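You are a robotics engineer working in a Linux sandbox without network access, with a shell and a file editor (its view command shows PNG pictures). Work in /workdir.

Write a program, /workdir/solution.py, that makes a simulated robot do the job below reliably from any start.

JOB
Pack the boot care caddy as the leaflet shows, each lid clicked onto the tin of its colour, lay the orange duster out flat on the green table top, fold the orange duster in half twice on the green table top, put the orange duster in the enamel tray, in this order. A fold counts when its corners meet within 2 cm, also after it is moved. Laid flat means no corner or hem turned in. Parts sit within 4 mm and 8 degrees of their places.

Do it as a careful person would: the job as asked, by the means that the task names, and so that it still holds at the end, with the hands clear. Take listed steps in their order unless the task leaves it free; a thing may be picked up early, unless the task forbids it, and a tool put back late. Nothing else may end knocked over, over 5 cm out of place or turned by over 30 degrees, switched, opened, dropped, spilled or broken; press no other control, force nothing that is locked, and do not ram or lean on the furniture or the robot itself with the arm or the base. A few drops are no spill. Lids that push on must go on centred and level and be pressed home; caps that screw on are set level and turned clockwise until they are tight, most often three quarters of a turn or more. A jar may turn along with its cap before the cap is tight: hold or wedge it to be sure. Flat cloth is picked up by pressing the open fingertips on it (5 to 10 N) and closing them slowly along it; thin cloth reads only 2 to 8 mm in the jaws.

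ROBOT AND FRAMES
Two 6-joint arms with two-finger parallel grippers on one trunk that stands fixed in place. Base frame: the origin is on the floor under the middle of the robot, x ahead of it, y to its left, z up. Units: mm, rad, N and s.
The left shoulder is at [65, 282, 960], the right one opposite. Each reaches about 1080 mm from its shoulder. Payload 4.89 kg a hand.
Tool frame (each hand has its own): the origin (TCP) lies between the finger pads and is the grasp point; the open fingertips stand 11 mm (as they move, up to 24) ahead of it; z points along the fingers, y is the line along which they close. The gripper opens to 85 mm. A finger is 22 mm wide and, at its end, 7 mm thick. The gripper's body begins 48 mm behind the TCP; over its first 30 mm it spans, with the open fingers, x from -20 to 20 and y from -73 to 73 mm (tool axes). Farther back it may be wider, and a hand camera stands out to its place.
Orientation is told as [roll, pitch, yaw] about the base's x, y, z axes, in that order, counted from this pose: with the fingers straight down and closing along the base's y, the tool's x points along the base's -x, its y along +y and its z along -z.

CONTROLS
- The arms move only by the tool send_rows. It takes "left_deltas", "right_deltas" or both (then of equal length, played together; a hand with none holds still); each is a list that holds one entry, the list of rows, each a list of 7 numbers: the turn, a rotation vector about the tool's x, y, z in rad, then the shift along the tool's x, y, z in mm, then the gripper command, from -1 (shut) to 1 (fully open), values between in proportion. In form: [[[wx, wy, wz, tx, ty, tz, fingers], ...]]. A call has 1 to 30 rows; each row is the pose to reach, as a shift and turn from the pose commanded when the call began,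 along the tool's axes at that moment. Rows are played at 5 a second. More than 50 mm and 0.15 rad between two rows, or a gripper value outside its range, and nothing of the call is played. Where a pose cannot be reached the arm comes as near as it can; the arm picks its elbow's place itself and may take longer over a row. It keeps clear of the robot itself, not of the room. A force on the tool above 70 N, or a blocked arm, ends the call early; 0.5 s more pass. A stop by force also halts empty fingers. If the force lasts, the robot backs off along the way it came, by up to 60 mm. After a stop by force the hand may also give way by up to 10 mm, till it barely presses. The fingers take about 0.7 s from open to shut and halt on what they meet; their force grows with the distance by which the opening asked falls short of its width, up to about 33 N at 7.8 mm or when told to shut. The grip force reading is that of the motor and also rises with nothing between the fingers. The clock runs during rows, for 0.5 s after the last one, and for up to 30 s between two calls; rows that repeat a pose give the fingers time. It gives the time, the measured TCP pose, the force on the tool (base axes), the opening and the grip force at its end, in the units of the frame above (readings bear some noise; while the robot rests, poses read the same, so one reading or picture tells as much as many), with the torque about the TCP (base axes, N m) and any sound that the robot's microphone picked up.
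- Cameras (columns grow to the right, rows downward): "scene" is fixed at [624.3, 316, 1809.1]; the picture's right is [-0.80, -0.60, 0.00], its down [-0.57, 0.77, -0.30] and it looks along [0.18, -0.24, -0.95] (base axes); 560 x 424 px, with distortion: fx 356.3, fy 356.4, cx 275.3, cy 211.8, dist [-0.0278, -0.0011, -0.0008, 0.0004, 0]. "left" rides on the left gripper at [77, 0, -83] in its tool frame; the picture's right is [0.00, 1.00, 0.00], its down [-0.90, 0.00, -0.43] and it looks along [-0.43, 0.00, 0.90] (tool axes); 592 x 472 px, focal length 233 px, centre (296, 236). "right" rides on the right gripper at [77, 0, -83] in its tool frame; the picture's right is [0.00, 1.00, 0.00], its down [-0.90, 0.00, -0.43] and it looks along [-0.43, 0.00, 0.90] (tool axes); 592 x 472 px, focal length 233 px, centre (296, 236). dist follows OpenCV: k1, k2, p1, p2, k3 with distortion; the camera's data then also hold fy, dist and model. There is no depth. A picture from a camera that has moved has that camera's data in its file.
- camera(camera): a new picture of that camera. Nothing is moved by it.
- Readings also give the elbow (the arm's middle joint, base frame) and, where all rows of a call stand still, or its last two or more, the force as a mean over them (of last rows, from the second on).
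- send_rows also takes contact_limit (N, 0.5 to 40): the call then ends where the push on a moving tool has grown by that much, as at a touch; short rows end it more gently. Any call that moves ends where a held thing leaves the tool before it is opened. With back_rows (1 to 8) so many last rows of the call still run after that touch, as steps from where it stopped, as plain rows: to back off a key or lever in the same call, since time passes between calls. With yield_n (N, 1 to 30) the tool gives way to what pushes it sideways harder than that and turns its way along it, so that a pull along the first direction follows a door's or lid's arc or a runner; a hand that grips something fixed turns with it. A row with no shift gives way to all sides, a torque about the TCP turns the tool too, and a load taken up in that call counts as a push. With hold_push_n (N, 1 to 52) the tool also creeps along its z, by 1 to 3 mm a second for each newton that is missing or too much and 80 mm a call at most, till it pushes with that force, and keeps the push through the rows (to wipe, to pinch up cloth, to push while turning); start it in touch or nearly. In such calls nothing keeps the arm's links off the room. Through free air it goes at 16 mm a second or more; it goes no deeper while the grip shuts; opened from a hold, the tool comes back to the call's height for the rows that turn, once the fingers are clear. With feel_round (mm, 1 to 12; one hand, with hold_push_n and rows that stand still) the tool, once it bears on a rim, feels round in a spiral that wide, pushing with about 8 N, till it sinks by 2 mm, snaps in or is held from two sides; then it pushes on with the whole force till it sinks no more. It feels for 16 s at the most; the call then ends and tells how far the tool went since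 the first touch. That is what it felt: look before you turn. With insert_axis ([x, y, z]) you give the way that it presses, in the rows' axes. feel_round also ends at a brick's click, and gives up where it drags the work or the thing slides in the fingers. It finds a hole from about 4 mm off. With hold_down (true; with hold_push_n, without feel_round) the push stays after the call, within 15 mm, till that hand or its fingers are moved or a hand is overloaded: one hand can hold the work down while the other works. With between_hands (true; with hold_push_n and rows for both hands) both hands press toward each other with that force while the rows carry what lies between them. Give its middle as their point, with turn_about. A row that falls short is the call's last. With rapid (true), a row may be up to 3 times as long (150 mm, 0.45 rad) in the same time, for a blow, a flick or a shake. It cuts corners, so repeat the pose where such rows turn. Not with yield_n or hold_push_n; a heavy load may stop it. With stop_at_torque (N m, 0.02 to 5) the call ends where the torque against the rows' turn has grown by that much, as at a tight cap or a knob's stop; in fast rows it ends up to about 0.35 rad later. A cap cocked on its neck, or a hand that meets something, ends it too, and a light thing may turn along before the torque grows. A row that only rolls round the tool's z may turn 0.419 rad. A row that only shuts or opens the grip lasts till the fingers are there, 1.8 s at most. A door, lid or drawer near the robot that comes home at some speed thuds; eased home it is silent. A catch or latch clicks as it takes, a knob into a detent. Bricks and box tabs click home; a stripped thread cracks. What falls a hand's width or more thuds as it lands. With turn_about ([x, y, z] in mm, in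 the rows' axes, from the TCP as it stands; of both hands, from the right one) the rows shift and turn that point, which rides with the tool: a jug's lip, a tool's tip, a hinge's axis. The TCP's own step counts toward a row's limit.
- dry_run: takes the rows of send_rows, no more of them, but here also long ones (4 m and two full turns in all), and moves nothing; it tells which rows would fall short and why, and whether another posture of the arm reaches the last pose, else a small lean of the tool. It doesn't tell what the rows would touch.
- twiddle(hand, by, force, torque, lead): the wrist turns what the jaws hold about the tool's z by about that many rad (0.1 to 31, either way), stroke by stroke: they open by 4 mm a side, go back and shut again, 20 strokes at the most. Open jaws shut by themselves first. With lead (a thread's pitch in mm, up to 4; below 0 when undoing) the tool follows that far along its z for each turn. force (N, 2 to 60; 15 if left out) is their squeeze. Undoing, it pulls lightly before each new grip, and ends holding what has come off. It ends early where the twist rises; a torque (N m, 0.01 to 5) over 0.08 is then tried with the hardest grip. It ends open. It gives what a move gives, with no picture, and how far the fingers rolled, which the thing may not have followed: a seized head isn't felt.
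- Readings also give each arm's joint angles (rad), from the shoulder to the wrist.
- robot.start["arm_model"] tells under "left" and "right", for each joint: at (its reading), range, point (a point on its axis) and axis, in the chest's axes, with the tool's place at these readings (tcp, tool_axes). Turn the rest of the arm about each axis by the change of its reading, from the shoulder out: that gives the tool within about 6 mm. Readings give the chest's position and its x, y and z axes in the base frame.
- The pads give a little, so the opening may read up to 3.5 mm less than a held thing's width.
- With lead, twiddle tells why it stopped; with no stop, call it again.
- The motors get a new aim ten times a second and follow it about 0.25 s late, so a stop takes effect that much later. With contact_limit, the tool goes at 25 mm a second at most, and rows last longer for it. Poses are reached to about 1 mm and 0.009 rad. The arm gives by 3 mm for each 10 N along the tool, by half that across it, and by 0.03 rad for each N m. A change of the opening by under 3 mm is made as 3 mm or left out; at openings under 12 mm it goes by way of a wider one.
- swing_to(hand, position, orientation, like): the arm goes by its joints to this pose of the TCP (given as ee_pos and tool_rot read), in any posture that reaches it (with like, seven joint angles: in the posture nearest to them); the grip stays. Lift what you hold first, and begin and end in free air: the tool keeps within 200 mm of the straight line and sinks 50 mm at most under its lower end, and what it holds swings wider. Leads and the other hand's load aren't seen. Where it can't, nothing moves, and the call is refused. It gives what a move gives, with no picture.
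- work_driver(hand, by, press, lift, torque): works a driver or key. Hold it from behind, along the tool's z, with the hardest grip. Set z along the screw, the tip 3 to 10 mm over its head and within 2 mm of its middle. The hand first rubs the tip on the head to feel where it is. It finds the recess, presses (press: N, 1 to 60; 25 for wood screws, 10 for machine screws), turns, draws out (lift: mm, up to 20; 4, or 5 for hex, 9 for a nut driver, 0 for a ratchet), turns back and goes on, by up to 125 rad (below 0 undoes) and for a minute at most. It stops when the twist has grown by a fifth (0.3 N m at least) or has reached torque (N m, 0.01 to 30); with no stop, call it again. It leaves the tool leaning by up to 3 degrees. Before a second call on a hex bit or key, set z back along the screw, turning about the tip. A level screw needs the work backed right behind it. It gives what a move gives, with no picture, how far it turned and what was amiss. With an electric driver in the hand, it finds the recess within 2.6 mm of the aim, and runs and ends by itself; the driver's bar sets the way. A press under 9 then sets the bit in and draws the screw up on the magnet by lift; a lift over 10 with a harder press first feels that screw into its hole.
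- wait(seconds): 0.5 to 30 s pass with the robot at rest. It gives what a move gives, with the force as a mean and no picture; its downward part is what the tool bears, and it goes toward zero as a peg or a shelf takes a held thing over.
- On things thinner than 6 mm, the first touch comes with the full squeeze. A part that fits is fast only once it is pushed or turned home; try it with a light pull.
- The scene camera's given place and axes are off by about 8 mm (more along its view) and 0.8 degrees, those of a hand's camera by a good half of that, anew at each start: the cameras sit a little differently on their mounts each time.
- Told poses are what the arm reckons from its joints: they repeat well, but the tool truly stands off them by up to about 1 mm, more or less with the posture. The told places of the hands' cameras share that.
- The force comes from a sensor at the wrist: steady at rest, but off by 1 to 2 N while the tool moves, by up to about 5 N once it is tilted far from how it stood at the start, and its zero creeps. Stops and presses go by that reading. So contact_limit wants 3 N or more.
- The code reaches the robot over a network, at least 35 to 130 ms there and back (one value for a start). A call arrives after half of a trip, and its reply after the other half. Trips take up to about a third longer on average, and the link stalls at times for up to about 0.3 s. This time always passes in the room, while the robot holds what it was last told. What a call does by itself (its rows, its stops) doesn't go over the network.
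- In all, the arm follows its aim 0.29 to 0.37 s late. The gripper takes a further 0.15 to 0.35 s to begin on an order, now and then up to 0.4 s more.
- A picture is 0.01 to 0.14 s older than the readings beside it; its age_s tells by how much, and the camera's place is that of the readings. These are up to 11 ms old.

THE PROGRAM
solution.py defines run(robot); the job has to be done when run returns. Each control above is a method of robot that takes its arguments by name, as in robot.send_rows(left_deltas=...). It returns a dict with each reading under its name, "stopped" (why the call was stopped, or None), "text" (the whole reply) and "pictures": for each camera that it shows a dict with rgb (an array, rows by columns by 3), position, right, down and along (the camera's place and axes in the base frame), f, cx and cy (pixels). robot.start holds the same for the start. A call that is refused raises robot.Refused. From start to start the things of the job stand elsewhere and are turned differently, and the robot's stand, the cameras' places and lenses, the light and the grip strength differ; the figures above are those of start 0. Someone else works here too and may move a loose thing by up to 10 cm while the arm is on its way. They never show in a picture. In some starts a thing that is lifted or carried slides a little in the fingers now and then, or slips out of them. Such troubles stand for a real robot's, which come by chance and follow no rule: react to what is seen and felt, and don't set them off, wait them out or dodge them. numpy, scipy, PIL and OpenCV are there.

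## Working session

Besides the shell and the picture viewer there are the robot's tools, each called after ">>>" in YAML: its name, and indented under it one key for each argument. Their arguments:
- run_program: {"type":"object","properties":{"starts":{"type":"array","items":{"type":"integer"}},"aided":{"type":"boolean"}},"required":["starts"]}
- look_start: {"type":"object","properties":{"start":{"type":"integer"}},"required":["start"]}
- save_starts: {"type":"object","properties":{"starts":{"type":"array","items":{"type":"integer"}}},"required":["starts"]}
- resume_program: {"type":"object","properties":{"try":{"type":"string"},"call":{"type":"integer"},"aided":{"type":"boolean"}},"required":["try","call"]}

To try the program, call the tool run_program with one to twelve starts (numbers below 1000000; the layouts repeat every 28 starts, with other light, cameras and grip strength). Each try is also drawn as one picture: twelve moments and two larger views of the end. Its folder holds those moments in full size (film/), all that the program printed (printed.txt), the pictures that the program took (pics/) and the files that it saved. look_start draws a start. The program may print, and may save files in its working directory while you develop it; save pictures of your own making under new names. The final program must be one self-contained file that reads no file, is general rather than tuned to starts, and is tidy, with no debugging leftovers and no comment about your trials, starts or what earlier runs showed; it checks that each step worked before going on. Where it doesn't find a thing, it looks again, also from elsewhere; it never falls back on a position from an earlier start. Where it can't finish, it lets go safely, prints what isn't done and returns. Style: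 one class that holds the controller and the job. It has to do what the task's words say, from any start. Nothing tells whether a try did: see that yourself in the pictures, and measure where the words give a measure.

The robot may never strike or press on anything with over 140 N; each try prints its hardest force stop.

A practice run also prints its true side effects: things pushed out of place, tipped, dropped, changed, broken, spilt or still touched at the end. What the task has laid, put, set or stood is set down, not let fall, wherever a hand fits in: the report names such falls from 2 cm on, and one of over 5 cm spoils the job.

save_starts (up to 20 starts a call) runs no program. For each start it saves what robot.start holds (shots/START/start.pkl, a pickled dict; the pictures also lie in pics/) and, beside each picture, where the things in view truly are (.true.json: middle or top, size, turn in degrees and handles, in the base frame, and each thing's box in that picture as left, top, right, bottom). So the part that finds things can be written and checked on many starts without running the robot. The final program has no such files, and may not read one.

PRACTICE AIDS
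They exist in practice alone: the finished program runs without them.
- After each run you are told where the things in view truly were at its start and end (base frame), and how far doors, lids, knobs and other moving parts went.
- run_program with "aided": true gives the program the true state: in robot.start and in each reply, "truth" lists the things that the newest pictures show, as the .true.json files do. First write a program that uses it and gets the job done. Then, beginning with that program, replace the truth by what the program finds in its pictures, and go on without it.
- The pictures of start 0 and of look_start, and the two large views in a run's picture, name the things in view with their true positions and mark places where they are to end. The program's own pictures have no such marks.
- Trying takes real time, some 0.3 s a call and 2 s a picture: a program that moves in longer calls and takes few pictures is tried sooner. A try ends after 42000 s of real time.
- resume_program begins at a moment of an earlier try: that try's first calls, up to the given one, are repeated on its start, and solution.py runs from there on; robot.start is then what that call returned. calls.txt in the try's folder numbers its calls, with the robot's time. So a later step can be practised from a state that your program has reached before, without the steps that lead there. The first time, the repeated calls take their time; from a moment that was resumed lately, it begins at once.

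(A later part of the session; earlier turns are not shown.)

>>> run_program:
  starts: [196,197,200,201,203,205,207,212,215,219,222,223]
  aided: true

```text
start 196: the program ran to its end; ended at 1008 s after 475 calls; force stops 0; side effects: none; picture: runs/058_start196/film.png
truly, at the start (base frame, mm): boot care caddy middle [956.0, 351.0, 753.0], turned -92.0 degrees; black polish tin middle [733.0, 222.0, 757.0], turned 140.0 degrees; red polish tin middle [790.0, 25.0, 757.0], turned -13.0 degrees; green polish tin middle [745.0, 407.0, 757.0], turned 74.0 degrees; black shoe brush middle [941.0, 154.0, 757.0], turned -108.0 degrees; yellow shoe brush middle [823.0, 306.0, 757.0], turned -99.0 degrees; leather oil bottle middle [871.0, 130.0, 777.0], turned -4.0 degrees; black tin lid middle [667.0, 135.0, 746.0], turned -94.0 degrees; red tin lid middle [646.0, 439.0, 746.0], turned 39.0 degrees; green tin lid middle [693.0, 322.0, 746.0], turned -125.0 degrees; orange duster middle [941.0, -319.0, 763.0], its own corners [[997.0, -248.0, 744.0], [1008.0, -305.0, 750.0], [828.0, -340.0, 741.0], [893.0, -220.0, 747.0]], 28% lying open; green table top top [850.0, -210.0, 740.0], turned -90.0 degrees; tray top [726.0, -229.0, 744.0], turned -95.0 degrees; enamel tray middle [726.0, -229.0, 752.0], turned -95.0 degrees
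truly, at the end (base frame, mm): boot care caddy middle [956.0, 351.0, 753.0], turned -92.0 degrees; black polish tin middle [981.0, 442.0, 769.0], turned 145.0 degrees; red polish tin middle [978.0, 373.0, 769.0], turned 15.0 degrees; green polish tin middle [978.0, 307.0, 769.0], turned 67.0 degrees; black shoe brush middle [923.0, 414.0, 769.0], turned -88.0 degrees; yellow shoe brush middle [919.0, 291.0, 769.0], turned -92.0 degrees; leather oil bottle middle [975.0, 247.0, 789.0], turned 13.0 degrees; black tin lid middle [981.0, 442.0, 783.0], turned -54.0 degrees; red tin lid middle [978.0, 373.0, 783.0], turned 66.0 degrees; green tin lid middle [978.0, 307.0, 783.0], turned -84.0 degrees; orange duster middle [815.0, 17.0, 752.0], its own corners [[757.0, 112.0, 741.0], [838.0, -43.0, 763.0], [835.0, 161.0, 752.0], [807.0, -83.0, 754.0]], 28% lying open; green table top top [850.0, -210.0, 740.0], turned -90.0 degrees; tray top [727.0, -229.0, 744.0], turned -95.0 degrees; enamel tray middle [727.0, -229.0, 752.0], turned -95.0 degrees
Trying again: the arms would meet
Trying again: the arms would meet
Trying again: the arms would meet
Trying again: the arms would meet
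Traceback (most recent call last):
  File "solution.py", line 1931, in run
    else: j.run()
          ~~~~~^^
  File "solution.py", line 1811, in run
    done = 1 + self.finish_duster()
               ~~~~~~~~~~~~~~~~~~^^
  File "solution.py", line 1795, in finish_duster
    self.dbg_round(done)  #DBG
    ~~~~~~~~~~~~~~^^^^^^
  File "solution.py", line 1906, in dbg_round
    if done<4 and self.robot.t>BUDGET+300*(done>0): raise SystemError('budget')
                                                    ^^^^^^^^^^^^^^^^^^^^^^^^^^^
SystemError: budget

start 197: the program ran to its end; ended at 1005 s after 459 calls; force stops 0; side effects: none; picture: runs/058_start197/film.png
truly, at the start (base frame, mm): boot care caddy middle [957.0, 293.0, 753.0], turned -122.0 degrees; black polish tin middle [697.0, 294.0, 757.0], turned -1.0 degrees; red polish tin middle [669.0, 92.0, 757.0], turned -62.0 degrees; green polish tin middle [748.0, 166.0, 757.0], turned -89.0 degrees; black shoe brush middle [810.0, 232.0, 757.0], turned -88.0 degrees; yellow shoe brush middle [769.0, 386.0, 757.0], turned -92.0 degrees; leather oil bottle middle [864.0, 10.0, 777.0], turned 19.0 degrees; black tin lid middle [677.0, 193.0, 746.0], turned -95.0 degrees; red tin lid middle [643.0, 383.0, 746.0], turned -79.0 degrees; green tin lid middle [763.0, -64.0, 746.0], turned -130.0 degrees; orange duster middle [938.0, -393.0, 763.0], its own corners [[994.0, -317.0, 747.0], [1004.0, -378.0, 753.0], [832.0, -404.0, 741.0], [897.0, -298.0, 745.0]], 27% lying open; green table top top [850.0, -260.0, 740.0], turned -90.0 degrees; tray top [727.0, -347.0, 744.0], turned -91.0 degrees; enamel tray middle [727.0, -347.0, 752.0], turned -91.0 degrees
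truly, at the end (base frame, mm): boot care caddy middle [961.0, 293.0, 753.0], turned -122.0 degrees; red polish tin middle [991.0, 302.0, 769.0], turned -50.0 degrees; green polish tin middle [957.0, 244.0, 769.0], turned -80.0 degrees; black shoe brush middle [964.0, 365.0, 769.0], turned 58.0 degrees; yellow shoe brush middle [899.0, 260.0, 769.0], turned -122.0 degrees; leather oil bottle middle [925.0, 194.0, 789.0], turned 77.0 degrees; black tin lid middle [1028.0, 359.0, 783.0], turned -70.0 degrees; red tin lid middle [991.0, 302.0, 783.0], turned -81.0 degrees; green tin lid middle [957.0, 244.0, 783.0], turned -95.0 degrees; orange duster middle [768.0, -7.0, 754.0], its own corners [[719.0, 35.0, 749.0], [772.0, 19.0, 755.0], [670.0, 17.0, 746.0], [792.0, 5.0, 743.0]], 26% lying open; green table top top [850.0, -260.0, 740.0], turned -90.0 degrees; tray top [727.0, -347.0, 744.0], turned -91.0 degrees; enamel tray middle [727.0, -347.0, 752.0], turned -91.0 degrees
Trying again: the arms would meet
Trying again: the duster is not in the fingers
Trying again: the duster is not in the fingers
Traceback (most recent call last):
  File "solution.py", line 1931, in run
    else: j.run()
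          ~~~~~^^
  File "solution.py", line 1811, in run
    done = 1 + self.finish_duster()
               ~~~~~~~~~~~~~~~~~~^^
  File "solution.py", line 1795, in finish_duster
    self.dbg_round(done)  #DBG
    ~~~~~~~~~~~~~~^^^^^^
  File "solution.py", line 1906, in dbg_round
    if done<4 and self.robot.t>BUDGET+300*(done>0): raise SystemError('budget')
                                                    ^^^^^^^^^^^^^^^^^^^^^^^^^^^
SystemError: budget

start 200: the program ran to its end; ended at 322 s after 182 calls; force stops 0; side effects: none; picture: runs/058_start200/film.png
truly, at the start (base frame, mm): boot care caddy middle [916.0, 132.0, 753.0], turned 87.0 degrees; black polish tin middle [765.0, 334.0, 757.0], turned -173.0 degrees; red polish tin middle [763.0, 241.0, 757.0], turned -83.0 degrees; green polish tin middle [778.0, 158.0, 757.0], turned -137.0 degrees; black shoe brush middle [741.0, -23.0, 757.0], turned 156.0 degrees; yellow shoe brush middle [901.0, 368.0, 757.0], turned 121.0 degrees; leather oil bottle middle [699.0, 120.0, 777.0], turned -58.0 degrees; black tin lid middle [628.0, 166.0, 746.0], turned 111.0 degrees; red tin lid middle [666.0, 394.0, 746.0], turned 121.0 degrees; green tin lid middle [635.0, 295.0, 746.0], turned 96.0 degrees; orange duster middle [950.0, -398.0, 762.0], its own corners [[1001.0, -332.0, 754.0], [1018.0, -386.0, 747.0], [838.0, -395.0, 741.0], [915.0, -293.0, 744.0]], 27% lying open; green table top top [850.0, -260.0, 740.0], turned -90.0 degrees; tray top [723.0, -375.0, 744.0], turned -84.0 degrees; enamel tray middle [723.0, -375.0, 752.0], turned -84.0 degrees
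truly, at the end (base frame, mm): boot care caddy middle [916.0, 142.0, 753.0], turned 89.0 degrees; black polish tin middle [892.0, 51.0, 769.0], turned 168.0 degrees; red polish tin middle [894.0, 119.0, 769.0], turned -89.0 degrees; green polish tin middle [895.0, 187.0, 769.0], turned -132.0 degrees; black shoe brush middle [950.0, 101.0, 778.0], turned 88.0 degrees; yellow shoe brush middle [901.0, 368.0, 757.0], turned 121.0 degrees; leather oil bottle middle [699.0, 120.0, 777.0], turned -58.0 degrees; black tin lid middle [892.0, 51.0, 783.0], turned 92.0 degrees; red tin lid middle [894.0, 119.0, 783.0], turned 62.0 degrees; green tin lid middle [895.0, 187.0, 783.0], turned 53.0 degrees; orange duster middle [950.0, -398.0, 762.0], its own corners [[1001.0, -332.0, 754.0], [1018.0, -386.0, 747.0], [838.0, -395.0, 741.0], [915.0, -293.0, 744.0]], 27% lying open; green table top top [850.0, -260.0, 740.0], turned -90.0 degrees; tray top [723.0, -375.0, 744.0], turned -84.0 degrees; enamel tray middle [723.0, -375.0, 752.0], turned -84.0 degrees
Not done: pack the caddy, lay the duster flat, fold it once, fold it again, put it in the tray

start 201: the program ran to its end; ended at 1074 s after 490 calls; force stops 0; side effects: none; picture: runs/058_start201/film.png
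truly, at the start (base frame, mm): boot care caddy middle [938.0, 215.0, 753.0], turned 73.0 degrees; black polish tin middle [745.0, 290.0, 757.0], turned -97.0 degrees; red polish tin middle [728.0, -14.0, 757.0], turned 120.0 degrees; green polish tin middle [732.0, 379.0, 757.0], turned 156.0 degrees; black shoe brush middle [768.0, 139.0, 757.0], turned -50.0 degrees; yellow shoe brush middle [800.0, 382.0, 757.0], turned -90.0 degrees; leather oil bottle middle [851.0, 23.0, 777.0], turned 72.0 degrees; black tin lid middle [658.0, 172.0, 746.0], turned 114.0 degrees; red tin lid middle [638.0, 391.0, 746.0], turned -63.0 degrees; green tin lid middle [643.0, 258.0, 746.0], turned -88.0 degrees; orange duster middle [931.0, -335.0, 761.0], its own corners [[1000.0, -268.0, 744.0], [1018.0, -326.0, 747.0], [843.0, -330.0, 741.0], [859.0, -252.0, 742.0]], 26% lying open; green table top top [850.0, -260.0, 740.0], turned -90.0 degrees; tray top [730.0, -256.0, 744.0], turned -106.0 degrees; enamel tray middle [730.0, -256.0, 752.0], turned -106.0 degrees
truly, at the end (base frame, mm): boot care caddy middle [984.0, 221.0, 753.0], turned 89.0 degrees; black polish tin middle [961.0, 129.0, 769.0], turned -92.0 degrees; red polish tin middle [961.0, 197.0, 769.0], turned 149.0 degrees; green polish tin middle [962.0, 265.0, 769.0], turned 160.0 degrees; black shoe brush middle [1018.0, 157.0, 769.0], turned 89.0 degrees; yellow shoe brush middle [1019.0, 284.0, 769.0], turned -91.0 degrees; leather oil bottle middle [964.0, 325.0, 789.0], turned 161.0 degrees; black tin lid middle [961.0, 129.0, 783.0], turned 130.0 degrees; red tin lid middle [961.0, 197.0, 783.0], turned -34.0 degrees; green tin lid middle [962.0, 265.0, 783.0], turned -47.0 degrees; orange duster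 middle [755.0, 98.0, 749.0], its own corners [[570.0, 117.0, 737.0], [733.0, 166.0, 766.0], [852.0, -32.0, 741.0], [752.0, 135.0, 758.0]], 34% lying open; green table top top [850.0, -260.0, 740.0], turned -90.0 degrees; tray top [730.0, -257.0, 744.0], turned -106.0 degrees; enamel tray middle [730.0, -257.0, 752.0], turned -106.0 degrees
Trying again: the hands cannot get at the duster
Trying again: the arms would meet
Trying again: the arms would meet
Trying again: the duster is not in the fingers
Trying again: the arms would meet
Trying again: the hands cannot get at the duster
Trying again: the arms would meet
Traceback (most recent call last):
  File "solution.py", line 1931, in run
    else: j.run()
          ~~~~~^^
  File "solution.py", line 1811, in run
    done = 1 + self.finish_duster()
               ~~~~~~~~~~~~~~~~~~^^
  File "solution.py", line 1795, in finish_duster
    self.dbg_round(done)  #DBG
    ~~~~~~~~~~~~~~^^^^^^
  File "solution.py", line 1906, in dbg_round
    if done<4 and self.robot.t>BUDGET+300*(done>0): raise SystemError('budget')
                                                    ^^^^^^^^^^^^^^^^^^^^^^^^^^^
SystemError: budget

start 203: the program ran to its end; ended at 1049 s after 477 calls; force stops 0; side effects: none; picture: runs/058_start203/film.png
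truly, at the start (base frame, mm): boot care caddy middle [920.0, 197.0, 753.0], turned -87.0 degrees; black polish tin middle [727.0, 201.0, 757.0], turned -132.0 degrees; red polish tin middle [748.0, 375.0, 757.0], turned -93.0 degrees; green polish tin middle [731.0, -2.0, 757.0], turned -80.0 degrees; black shoe brush middle [862.0, -13.0, 757.0], turned 97.0 degrees; yellow shoe brush middle [823.0, 370.0, 757.0], turned -90.0 degrees; leather oil bottle middle [808.0, 238.0, 777.0], turned -107.0 degrees; black tin lid middle [721.0, 111.0, 746.0], turned -117.0 degrees; red tin lid middle [656.0, 418.0, 746.0], turned 38.0 degrees; green tin lid middle [696.0, 303.0, 746.0], turned -93.0 degrees; orange duster middle [951.0, -336.0, 763.0], its own corners [[1000.0, -258.0, 744.0], [1024.0, -321.0, 750.0], [863.0, -336.0, 741.0], [894.0, -251.0, 745.0]], 23% lying open; green table top top [850.0, -260.0, 740.0], turned -90.0 degrees; tray top [746.0, -376.0, 744.0], turned -81.0 degrees; enamel tray middle [746.0, -376.0, 752.0], turned -81.0 degrees; rusty toothed disc middle [880.0, -590.0, 746.0], turned -90.0 degrees; roller wing nut middle [790.0, -725.0, 883.0], turned -90.0 degrees
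truly, at the end (base frame, mm): boot care caddy middle [970.0, 197.0, 753.0], turned -90.0 degrees; black polish tin middle [990.0, 290.0, 769.0], turned -122.0 degrees; red polish tin middle [991.0, 221.0, 769.0], turned -109.0 degrees; green polish tin middle [991.0, 153.0, 769.0], turned -63.0 degrees; black shoe brush middle [934.0, 258.0, 769.0], turned -89.0 degrees; yellow shoe brush middle [935.0, 134.0, 769.0], turned 89.0 degrees; leather oil bottle middle [991.0, 94.0, 789.0], turned -156.0 degrees; black tin lid middle [990.0, 290.0, 783.0], turned -110.0 degrees; red tin lid middle [991.0, 221.0, 783.0], turned -15.0 degrees; green tin lid middle [991.0, 153.0, 783.0], turned -138.0 degrees; orange duster middle [683.0, -7.0, 754.0], its own corners [[622.0, 156.0, 746.0], [734.0, -31.0, 741.0], [620.0, -153.0, 742.0], [756.0, -22.0, 741.0]], 29% lying open; green table top top [850.0, -260.0, 740.0], turned -90.0 degrees; tray top [746.0, -376.0, 744.0], turned -81.0 degrees; enamel tray middle [746.0, -376.0, 752.0], turned -81.0 degrees
Trying again: the arms would meet
Trying again: the duster is not in the fingers
Trying again: the hands cannot get at the duster
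Trying again: the arms would meet
Traceback (most recent call last):
  File "solution.py", line 1931, in run
    else: j.run()
          ~~~~~^^
  File "solution.py", line 1811, in run
    done = 1 + self.finish_duster()
               ~~~~~~~~~~~~~~~~~~^^
  File "solution.py", line 1795, in finish_duster
    self.dbg_round(done)  #DBG
    ~~~~~~~~~~~~~~^^^^^^
  File "solution.py", line 1906, in dbg_round
    if done<4 and self.robot.t>BUDGET+300*(done>0): raise SystemError('budget')
                                                    ^^^^^^^^^^^^^^^^^^^^^^^^^^^
SystemError: budget

start 205: the program ran to its end; ended at 1076 s after 483 calls; force stops 0; side effects: none; picture: runs/058_start205/film.png
truly, at the start (base frame, mm): boot care caddy middle [966.0, 296.0, 753.0], turned -71.0 degrees; black polish tin middle [720.0, 298.0, 757.0], turned -60.0 degrees; red polish tin middle [745.0, 210.0, 757.0], turned -71.0 degrees; green polish tin middle [687.0, 50.0, 757.0], turned 33.0 degrees; black shoe brush middle [826.0, 170.0, 757.0], turned -74.0 degrees; yellow shoe brush middle [798.0, 374.0, 757.0], turned -176.0 degrees; leather oil bottle middle [880.0, -17.0, 777.0], turned -180.0 degrees; black tin lid middle [659.0, 206.0, 746.0], turned -90.0 degrees; red tin lid middle [652.0, 397.0, 746.0], turned -96.0 degrees; green tin lid middle [628.0, 301.0, 746.0], turned 80.0 degrees; orange duster middle [943.0, -376.0, 764.0], its own corners [[1001.0, -310.0, 744.0], [1025.0, -358.0, 745.0], [859.0, -373.0, 759.0], [884.0, -282.0, 746.0]], 28% lying open; green table top top [850.0, -260.0, 740.0], turned -90.0 degrees; tray top [737.0, -313.0, 744.0], turned -79.0 degrees; enamel tray middle [737.0, -313.0, 752.0], turned -79.0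 degrees; roller wing nut middle [790.0, -725.0, 883.0], turned -90.0 degrees; end collar middle [790.0, -725.0, 866.0], turned -90.0 degrees
truly, at the end (base frame, mm): boot care caddy middle [966.0, 296.0, 753.0], turned -71.0 degrees; black polish tin middle [956.0, 390.0, 769.0], turned -59.0 degrees; red polish tin middle [978.0, 325.0, 769.0], turned -59.0 degrees; green polish tin middle [1001.0, 262.0, 769.0], turned 46.0 degrees; black shoe brush middle [914.0, 341.0, 769.0], turned -71.0 degrees; yellow shoe brush middle [953.0, 225.0, 769.0], turned 109.0 degrees; leather oil bottle middle [1021.0, 206.0, 789.0], turned 171.0 degrees; black tin lid middle [956.0, 390.0, 783.0], turned -89.0 degrees; red tin lid middle [978.0, 325.0, 783.0], turned -131.0 degrees; green tin lid middle [1001.0, 262.0, 783.0], turned 69.0 degrees; orange duster middle [722.0, -7.0, 747.0], its own corners [[631.0, 80.0, 741.0], [600.0, -118.0, 750.0], [843.0, -150.0, 741.0], [815.0, 114.0, 754.0]], 67% lying open; green table top top [850.0, -260.0, 740.0], turned -90.0 degrees; tray top [737.0, -313.0, 744.0], turned -79.0 degrees; enamel tray middle [737.0, -313.0, 752.0], turned -79.0 degrees
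Trying again: the duster's corner is not to be seen
Trying again: the arms would meet
Traceback (most recent call last):
  File "solution.py", line 1931, in run
    else: j.run()
          ~~~~~^^
  File "solution.py", line 1811, in run
    done = 1 + self.finish_duster()
               ~~~~~~~~~~~~~~~~~~^^
  File "solution.py", line 1795, in finish_duster
    self.dbg_round(done)  #DBG
    ~~~~~~~~~~~~~~^^^^^^
  File "solution.py", line 1906, in dbg_round
    if done<4 and self.robot.t>BUDGET+300*(done>0): raise SystemError('budget')
                                                    ^^^^^^^^^^^^^^^^^^^^^^^^^^^
SystemError: budget

start 207: the program ran to its end; ended at 1019 s after 481 calls; force stops 0; side effects: none; picture: runs/058_start207/film.png
truly, at the start (base frame, mm): boot care caddy middle [917.0, 186.0, 753.0], turned -92.0 degrees; black polish tin middle [770.0, -9.0, 757.0], turned -104.0 degrees; red polish tin middle [668.0, 138.0, 757.0], turned -89.0 degrees; green polish tin middle [753.0, 159.0, 757.0], turned -52.0 degrees; black shoe brush middle [785.0, 323.0, 757.0], turned 172.0 degrees; yellow shoe brush middle [803.0, 402.0, 757.0], turned -33.0 degrees; leather oil bottle middle [649.0, -71.0, 777.0], turned -125.0 degrees; black tin lid middle [649.0, 217.0, 746.0], turned -9.0 degrees; red tin lid middle [648.0, 374.0, 746.0], turned -104.0 degrees; green tin lid middle [659.0, 293.0, 746.0], turned -90.0 degrees; orange duster middle [939.0, -324.0, 765.0], its own corners [[1007.0, -254.0, 744.0], [1018.0, -316.0, 749.0], [845.0, -329.0, 741.0], [915.0, -247.0, 748.0]], 25% lying open; green table top top [850.0, -260.0, 740.0], turned -90.0 degrees; tray top [739.0, -307.0, 744.0], turned -99.0 degrees;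 enamel tray middle [739.0, -307.0, 752.0], turned -99.0 degrees
truly, at the end (base frame, mm): boot care caddy middle [963.0, 187.0, 753.0], turned -90.0 degrees; black polish tin middle [984.0, 279.0, 769.0], turned -74.0 degrees; red polish tin middle [985.0, 211.0, 769.0], turned -82.0 degrees; green polish tin middle [985.0, 142.0, 769.0], turned -46.0 degrees; black shoe brush middle [926.0, 246.0, 769.0], turned 90.0 degrees; yellow shoe brush middle [928.0, 123.0, 769.0], turned -90.0 degrees; leather oil bottle middle [985.0, 84.0, 789.0], turned -166.0 degrees; black tin lid middle [984.0, 279.0, 783.0], turned -39.0 degrees; red tin lid middle [985.0, 211.0, 783.0], turned -121.0 degrees; green tin lid middle [985.0, 142.0, 783.0], turned -132.0 degrees; orange duster middle [740.0, -299.0, 749.0], its own corners [[819.0, -237.0, 750.0], [822.0, -237.0, 745.0], [817.0, -239.0, 745.0], [814.0, -255.0, 752.0]], 25% lying open; green table top top [850.0, -260.0, 740.0], turned -90.0 degrees; tray top [739.0, -307.0, 744.0], turned -99.0 degrees; enamel tray middle [739.0, -307.0, 752.0], turned -99.0 degrees
Trying again: the duster is not in the fingers
The job is done.

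start 212: the program ran to its end; ended at 1001 s after 443 calls; force stops 0; side effects: none; picture: runs/058_start212/film.png
truly, at the start (base frame, mm): boot care caddy middle [390.0, 502.0, 753.0], turned 174.0 degrees; black polish tin middle [329.0, 377.0, 757.0], turned -131.0 degrees; red polish tin middle [705.0, 268.0, 757.0], turned -172.0 degrees; green polish tin middle [361.0, 247.0, 757.0], turned -103.0 degrees; black shoe brush middle [572.0, 257.0, 757.0], turned 99.0 degrees; yellow shoe brush middle [359.0, 309.0, 757.0], turned -3.0 degrees; leather oil bottle middle [648.0, 386.0, 777.0], turned -17.0 degrees; black tin lid middle [447.0, 171.0, 746.0], turned -31.0 degrees; red tin lid middle [318.0, 157.0, 746.0], turned 13.0 degrees; green tin lid middle [472.0, 321.0, 746.0], turned -122.0 degrees; orange duster middle [1020.0, 445.0, 762.0], its own corners [[944.0, 520.0, 744.0], [1028.0, 547.0, 751.0], [1024.0, 371.0, 762.0], [937.0, 374.0, 745.0]], 25% lying open; green table top top [960.0, 350.0, 740.0], turned 0.0 degrees; tray top [923.0, 227.0, 744.0], turned 7.0 degrees; leaflet middle [495.0, 684.0, 873.0], turned 0.0 degrees
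truly, at the end (base frame, mm): boot care caddy middle [392.0, 508.0, 753.0], turned 171.0 degrees; black polish tin middle [480.0, 472.0, 769.0], turned -140.0 degrees; red polish tin middle [413.0, 482.0, 769.0], turned -141.0 degrees; black shoe brush middle [462.0, 532.0, 769.0], turned 171.0 degrees; yellow shoe brush middle [335.0, 552.0, 769.0], turned -9.0 degrees; black tin lid middle [480.0, 472.0, 783.0], turned 8.0 degrees; red tin lid middle [413.0, 482.0, 783.0], turned 63.0 degrees; orange duster middle [517.0, 276.0, 749.0], its own corners [[409.0, 134.0, 741.0], [431.0, 397.0, 741.0], [563.0, 215.0, 741.0], [663.0, 235.0, 748.0]], 59% lying open; green table top top [960.0, 350.0, 740.0], turned 0.0 degrees; tray top [924.0, 227.0, 744.0], turned 7.0 degrees
Trying again: the arms would meet
Trying again: the hands cannot get at the duster
Trying again: the arms would meet
Trying again: the arms would meet
Trying again: the arms would meet
Trying again: the arms would meet
Trying again: the arms would meet
Trying again: the arms would meet
Trying again: the hands cannot get at the duster
Trying again: the hands cannot get at the duster
Trying again: the arms would meet
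Traceback (most recent call last):
  File "solution.py", line 1931, in run
    else: j.run()
          ~~~~~^^
  File "solution.py", line 1811, in run
    done = 1 + self.finish_duster()
               ~~~~~~~~~~~~~~~~~~^^
  File "solution.py", line 1795, in finish_duster
    self.dbg_round(done)  #DBG
    ~~~~~~~~~~~~~~^^^^^^
  File "solution.py", line 1906, in dbg_round
    if done<4 and self.robot.t>BUDGET+300*(done>0): raise SystemError('budget')
                                                    ^^^^^^^^^^^^^^^^^^^^^^^^^^^
SystemError: budget

start 215: the program ran to its end; ended at 739 s after 384 calls; force stops 0; side effects: bc cloth is still touched; picture: runs/058_start215/film.png
truly, at the start (base frame, mm): boot care caddy middle [969.0, 362.0, 753.0], turned -78.0 degrees; black polish tin middle [765.0, 204.0, 757.0], turned 37.0 degrees; red polish tin middle [852.0, 43.0, 757.0], turned 48.0 degrees; green polish tin middle [707.0, 409.0, 757.0], turned -85.0 degrees; black shoe brush middle [854.0, 159.0, 757.0], turned 109.0 degrees; yellow shoe brush middle [792.0, 389.0, 757.0], turned -77.0 degrees; leather oil bottle middle [657.0, 175.0, 777.0], turned -33.0 degrees; black tin lid middle [668.0, 246.0, 746.0], turned -90.0 degrees; red tin lid middle [620.0, 460.0, 746.0], turned -179.0 degrees; green tin lid middle [622.0, 342.0, 746.0], turned -139.0 degrees; orange duster middle [943.0, -335.0, 762.0], its own corners [[1015.0, -256.0, 749.0], [1008.0, -320.0, 757.0], [835.0, -334.0, 741.0], [924.0, -246.0, 745.0]], 27% lying open; green table top top [850.0, -210.0, 740.0], turned -90.0 degrees; tray top [715.0, -183.0, 744.0], turned -97.0 degrees; enamel tray middle [715.0, -183.0, 752.0], turned -97.0 degrees
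truly, at the end (base frame, mm): boot care caddy middle [969.0, 362.0, 753.0], turned -78.0 degrees; black polish tin middle [971.0, 456.0, 769.0], turned 54.0 degrees; red polish tin middle [985.0, 390.0, 769.0], turned 103.0 degrees; green polish tin middle [1001.0, 324.0, 769.0], turned -92.0 degrees; black shoe brush middle [922.0, 413.0, 769.0], turned 102.0 degrees; yellow shoe brush middle [948.0, 292.0, 769.0], turned -78.0 degrees; leather oil bottle middle [1011.0, 266.0, 789.0], turned -10.0 degrees; black tin lid middle [971.0, 456.0, 783.0], turned -36.0 degrees; red tin lid middle [985.0, 390.0, 783.0], turned 139.0 degrees; green tin lid middle [1001.0, 324.0, 783.0], turned -169.0 degrees; orange duster middle [647.0, 347.0, 780.0], its own corners [[588.0, 404.0, 735.0], [693.0, 255.0, 745.0], [635.0, 372.0, 823.0], [629.0, 403.0, 809.0]], 18% lying open; green table top top [850.0, -210.0, 740.0], turned -90.0 degrees; tray top [715.0, -183.0, 744.0], turned -97.0 degrees
Trying again: the hands cannot get at the duster
Trying again: the duster's corner is not to be seen
Trying again: the arms would meet
Trying again: the arms would meet
Trying again: the arms would meet
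Trying again: the arms would meet
Trying again: the arms would meet
Trying again: the arms would meet
Trying again: the arms would meet
Trying again: the arms would meet
Trying again: the arms would meet
Trying again: the arms would meet
Trying again: the arms would meet
Trying again: the arms would meet
Trying again: the arms would meet
Trying again: the arms would meet
Trying again: the arms would meet
Trying again: the arms would meet
Trying again: the arms would meet
Trying again: the arms would meet
Trying again: the arms would meet
Trying again: the arms would meet
Trying again: the arms would meet
Trying again: the arms would meet
Trying again: the arms would meet
Trying again: the arms would meet
Trying again: the arms would meet
Trying again: the arms would meet
Trying again: the arms would meet
Trying again: the arms would meet
Trying again: the arms would meet
Trying again: the arms would meet
Trying again: the arms would meet
Trying again: the arms would meet
Trying again: the arms would meet
Trying again: the arms would meet
Trying again: the arms would meet
Trying again: the arms would meet
Trying again: the arms would meet
Stopped: the arms would meet
Not done: lay the duster flat, fold it once, fold it again, put it in the tray

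start 219: the program ran to its end; ended at 708 s after 328 calls; force stops 0; side effects: none; picture: runs/058_start219/film.png
truly, at the start (base frame, mm): boot care caddy middle [935.0, 182.0, 753.0], turned -89.0 degrees; black polish tin middle [737.0, 289.0, 757.0], turned -96.0 degrees; red polish tin middle [816.0, 249.0, 757.0], turned -29.0 degrees; green polish tin middle [740.0, 385.0, 757.0], turned -99.0 degrees; black shoe brush middle [750.0, 151.0, 757.0], turned -168.0 degrees; yellow shoe brush middle [807.0, 371.0, 757.0], turned -88.0 degrees; leather oil bottle middle [791.0, -40.0, 777.0], turned 62.0 degrees; black tin lid middle [771.0, 51.0, 746.0], turned 163.0 degrees; red tin lid middle [640.0, 385.0, 746.0], turned 4.0 degrees; green tin lid middle [649.0, 237.0, 746.0], turned -77.0 degrees; orange duster middle [938.0, -355.0, 764.0], its own corners [[1019.0, -285.0, 755.0], [1014.0, -360.0, 744.0], [832.0, -346.0, 741.0], [908.0, -253.0, 744.0]], 28% lying open; green table top top [850.0, -260.0, 740.0], turned -90.0 degrees; tray top [727.0, -310.0, 744.0], turned -95.0 degrees; enamel tray middle [727.0, -310.0, 752.0], turned -95.0 degrees; rusty toothed disc middle [880.0, -590.0, 746.0], turned -90.0 degrees; toothed disc middle [790.0, -725.0, 854.0], turned -90.0 degrees
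truly, at the end (base frame, mm): boot care caddy middle [981.0, 181.0, 753.0], turned -91.0 degrees; black polish tin middle [1004.0, 272.0, 769.0], turned -103.0 degrees; red polish tin middle [1004.0, 205.0, 769.0], turned -36.0 degrees; green polish tin middle [1003.0, 137.0, 769.0], turned -117.0 degrees; black shoe brush middle [947.0, 244.0, 769.0], turned 89.0 degrees; yellow shoe brush middle [945.0, 120.0, 769.0], turned 89.0 degrees; leather oil bottle middle [1001.0, 78.0, 789.0], turned 78.0 degrees; black tin lid middle [1004.0, 272.0, 783.0], turned 169.0 degrees; red tin lid middle [1004.0, 205.0, 783.0], turned -37.0 degrees; green tin lid middle [1003.0, 137.0, 783.0], turned -119.0 degrees; orange duster middle [807.0, -33.0, 751.0], its own corners [[720.0, -30.0, 741.0], [717.0, -120.0, 742.0], [759.0, -83.0, 741.0], [834.0, 55.0, 764.0]], 30% lying open; green table top top [850.0, -260.0, 740.0], turned -90.0 degrees; tray top [727.0, -310.0, 744.0], turned -95.0 degrees; enamel tray middle [727.0, -310.0, 752.0], turned -95.0 degrees
Trying again: the arms would meet
Trying again: the arms would meet
Trying again: the arms would meet
Trying again: the arms would meet
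Trying again: the arms would meet
Trying again: the arms would meet
Trying again: the arms would meet
Trying again: the arms would meet
Trying again: the arms would meet
Trying again: the arms would meet
Trying again: the arms would meet
Trying again: the arms would meet
Trying again: the arms would meet
Trying again: the arms would meet
Trying again: the arms would meet
Trying again: the arms would meet
Trying again: the arms would meet
Trying again: the arms would meet
Trying again: the arms would meet
Trying again: the arms would meet
Trying again: the arms would meet
Trying again: the arms would meet
Trying again: the arms would meet
Trying again: the arms would meet
Trying again: the arms would meet
Trying again: the arms would meet
Trying again: the arms would meet
Trying again: the arms would meet
Trying again: the arms would meet
Trying again: the arms would meet
Trying again: the arms would meet
Trying again: the arms would meet
Trying again: the arms would meet
Trying again: the arms would meet
Trying again: the arms would meet
Trying again: the arms would meet
Trying again: the arms would meet
Trying again: the arms would meet
Not done: lay the duster flat, fold it once, fold it again, put it in the tray

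start 222: the program ran to its end; ended at 1078 s after 476 calls; force stops 0; side effects: none; picture: runs/058_start222/film.png
truly, at the start (base frame, mm): boot care caddy middle [447.0, 510.0, 753.0], turned -149.0 degrees; black polish tin middle [256.0, 471.0, 757.0], turned 92.0 degrees; red polish tin middle [417.0, 298.0, 757.0], turned 1.0 degrees; green polish tin middle [250.0, 324.0, 757.0], turned -26.0 degrees; black shoe brush middle [545.0, 334.0, 757.0], turned 164.0 degrees; yellow shoe brush middle [367.0, 368.0, 757.0], turned 179.0 degrees; leather oil bottle middle [335.0, 318.0, 777.0], turned 123.0 degrees; black tin lid middle [524.0, 222.0, 746.0], turned 120.0 degrees; red tin lid middle [269.0, 226.0, 746.0], turned 165.0 degrees; green tin lid middle [410.0, 211.0, 746.0], turned 18.0 degrees; orange duster middle [970.0, 499.0, 764.0], its own corners [[906.0, 569.0, 744.0], [968.0, 591.0, 744.0], [960.0, 415.0, 760.0], [877.0, 482.0, 744.0]], 26% lying open; green table top top [910.0, 400.0, 740.0], turned 0.0 degrees; tray top [957.0, 314.0, 744.0], turned 0.0 degrees; leaflet middle [445.0, 734.0, 873.0], turned 0.0 degrees
truly, at the end (base frame, mm): boot care caddy middle [447.0, 561.0, 753.0], turned -167.0 degrees; black polish tin middle [543.0, 560.0, 769.0], turned 67.0 degrees; red polish tin middle [475.0, 545.0, 769.0], turned 14.0 degrees; green polish tin middle [409.0, 529.0, 769.0], turned -24.0 degrees; black shoe brush middle [503.0, 609.0, 769.0], turned -167.0 degrees; yellow shoe brush middle [380.0, 581.0, 769.0], turned -167.0 degrees; leather oil bottle middle [352.0, 516.0, 789.0], turned 124.0 degrees; black tin lid middle [543.0, 560.0, 783.0], turned 144.0 degrees; red tin lid middle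 [475.0, 545.0, 783.0], turned -171.0 degrees; green tin lid middle [409.0, 529.0, 783.0], turned 43.0 degrees; orange duster middle [515.0, 355.0, 752.0], its own corners [[680.0, 331.0, 741.0], [465.0, 283.0, 756.0], [477.0, 439.0, 741.0], [449.0, 299.0, 759.0]], 28% lying open; green table top top [910.0, 400.0, 740.0], turned 0.0 degrees; tray top [957.0, 314.0, 744.0], turned 0.0 degrees
Trying again: the hands cannot get at the duster
Trying again: the arms would meet
Trying again: the arms would meet
Trying again: the arms would meet
Trying again: the arms would meet
Trying again: the arms would meet
Trying again: the hands cannot get at the duster
Trying again: the arms would meet
Trying again: the arms would meet
Trying again: the arms would meet
Trying again: the hands cannot get at the duster
Trying again: the arms would meet
Traceback (most recent call last):
  File "solution.py", line 1931, in run
    else: j.run()
          ~~~~~^^
  File "solution.py", line 1811, in run
    done = 1 + self.finish_duster()
               ~~~~~~~~~~~~~~~~~~^^
  File "solution.py", line 1795, in finish_duster
    self.dbg_round(done)  #DBG
    ~~~~~~~~~~~~~~^^^^^^
  File "solution.py", line 1906, in dbg_round
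    if done<4 and self.robot.t>BUDGET+300*(done>0): raise SystemError('budget')
                                                    ^^^^^^^^^^^^^^^^^^^^^^^^^^^
SystemError: budget

start 223: the program ran to its end; ended at 654 s after 297 calls; force stops 0; side effects: none; picture: runs/058_start223/film.png
truly, at the start (base frame, mm): boot care caddy middle [917.0, 233.0, 753.0], turned -90.0 degrees; black polish tin middle [768.0, -29.0, 757.0], turned 169.0 degrees; red polish tin middle [740.0, 207.0, 757.0], turned -159.0 degrees; green polish tin middle [735.0, 313.0, 757.0], turned 91.0 degrees; black shoe brush middle [773.0, 71.0, 757.0], turned -56.0 degrees; yellow shoe brush middle [820.0, 317.0, 757.0], turned -83.0 degrees; leather oil bottle middle [1016.0, 191.0, 777.0], turned 70.0 degrees; black tin lid middle [683.0, 118.0, 746.0], turned -80.0 degrees; red tin lid middle [654.0, 345.0, 746.0], turned -91.0 degrees; green tin lid middle [662.0, 243.0, 746.0], turned -94.0 degrees; orange duster middle [942.0, -393.0, 763.0], its own corners [[1008.0, -317.0, 750.0], [1019.0, -372.0, 747.0], [852.0, -397.0, 741.0], [883.0, -293.0, 744.0]], 29% lying open; green table top top [850.0, -310.0, 740.0], turned -90.0 degrees; tray top [725.0, -390.0, 744.0], turned -91.0 degrees; enamel tray middle [725.0, -390.0, 752.0], turned -91.0 degrees
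truly, at the end (base frame, mm): boot care caddy middle [918.0, 233.0, 753.0], turned -90.0 degrees; black polish tin middle [941.0, 325.0, 769.0], turned -162.0 degrees; red polish tin middle [940.0, 258.0, 769.0], turned -154.0 degrees; green polish tin middle [940.0, 189.0, 769.0], turned 85.0 degrees; black shoe brush middle [883.0, 297.0, 769.0], turned 90.0 degrees; yellow shoe brush middle [882.0, 169.0, 769.0], turned -90.0 degrees; leather oil bottle middle [939.0, 130.0, 789.0], turned -8.0 degrees; black tin lid middle [941.0, 325.0, 783.0], turned -63.0 degrees; red tin lid middle [940.0, 258.0, 783.0], turned -133.0 degrees; green tin lid middle [940.0, 189.0, 783.0], turned -136.0 degrees; orange duster middle [767.0, -151.0, 750.0], its own corners [[713.0, -170.0, 764.0], [804.0, -206.0, 741.0], [682.0, -24.0, 755.0], [724.0, -68.0, 749.0]], 27% lying open; green table top top [850.0, -310.0, 740.0], turned -90.0 degrees; tray top [725.0, -391.0, 744.0], turned -91.0 degrees; enamel tray middle [725.0, -391.0, 752.0], turned -91.0 degrees
Trying again: the arms would meet
Trying again: the duster was not caught
Trying again: the arms would meet
Trying again: the arms would meet
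Trying again: the arms would meet
Trying again: the arms would meet
Trying again: the arms would meet
Trying again: the arms would meet
Trying again: the arms would meet
Trying again: the arms would meet
Trying again: the arms would meet
Trying again: the arms would meet
Trying again: the arms would meet
Trying again: the arms would meet
Trying again: the arms would meet
Trying again: the arms would meet
Trying again: the arms would meet
Trying again: the arms would meet
Trying again: the arms would meet
Trying again: the arms would meet
Trying again: the arms would meet
Trying again: the arms would meet
Trying again: the arms would meet
Trying again: the arms would meet
Trying again: the arms would meet
Trying again: the arms would meet
Trying again: the arms would meet
Trying again: the arms would meet
Trying again: the arms would meet
Trying again: the arms would meet
Trying again: the arms would meet
Trying again: the arms would meet
Trying again: the arms would meet
Trying again: the arms would meet
Trying again: the arms would meet
Trying again: the arms would meet
Trying again: the arms would meet
Trying again: the arms would meet
Trying again: the arms would meet
Not done: lay the duster flat, fold it once, fold it again, put it in the tray
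```

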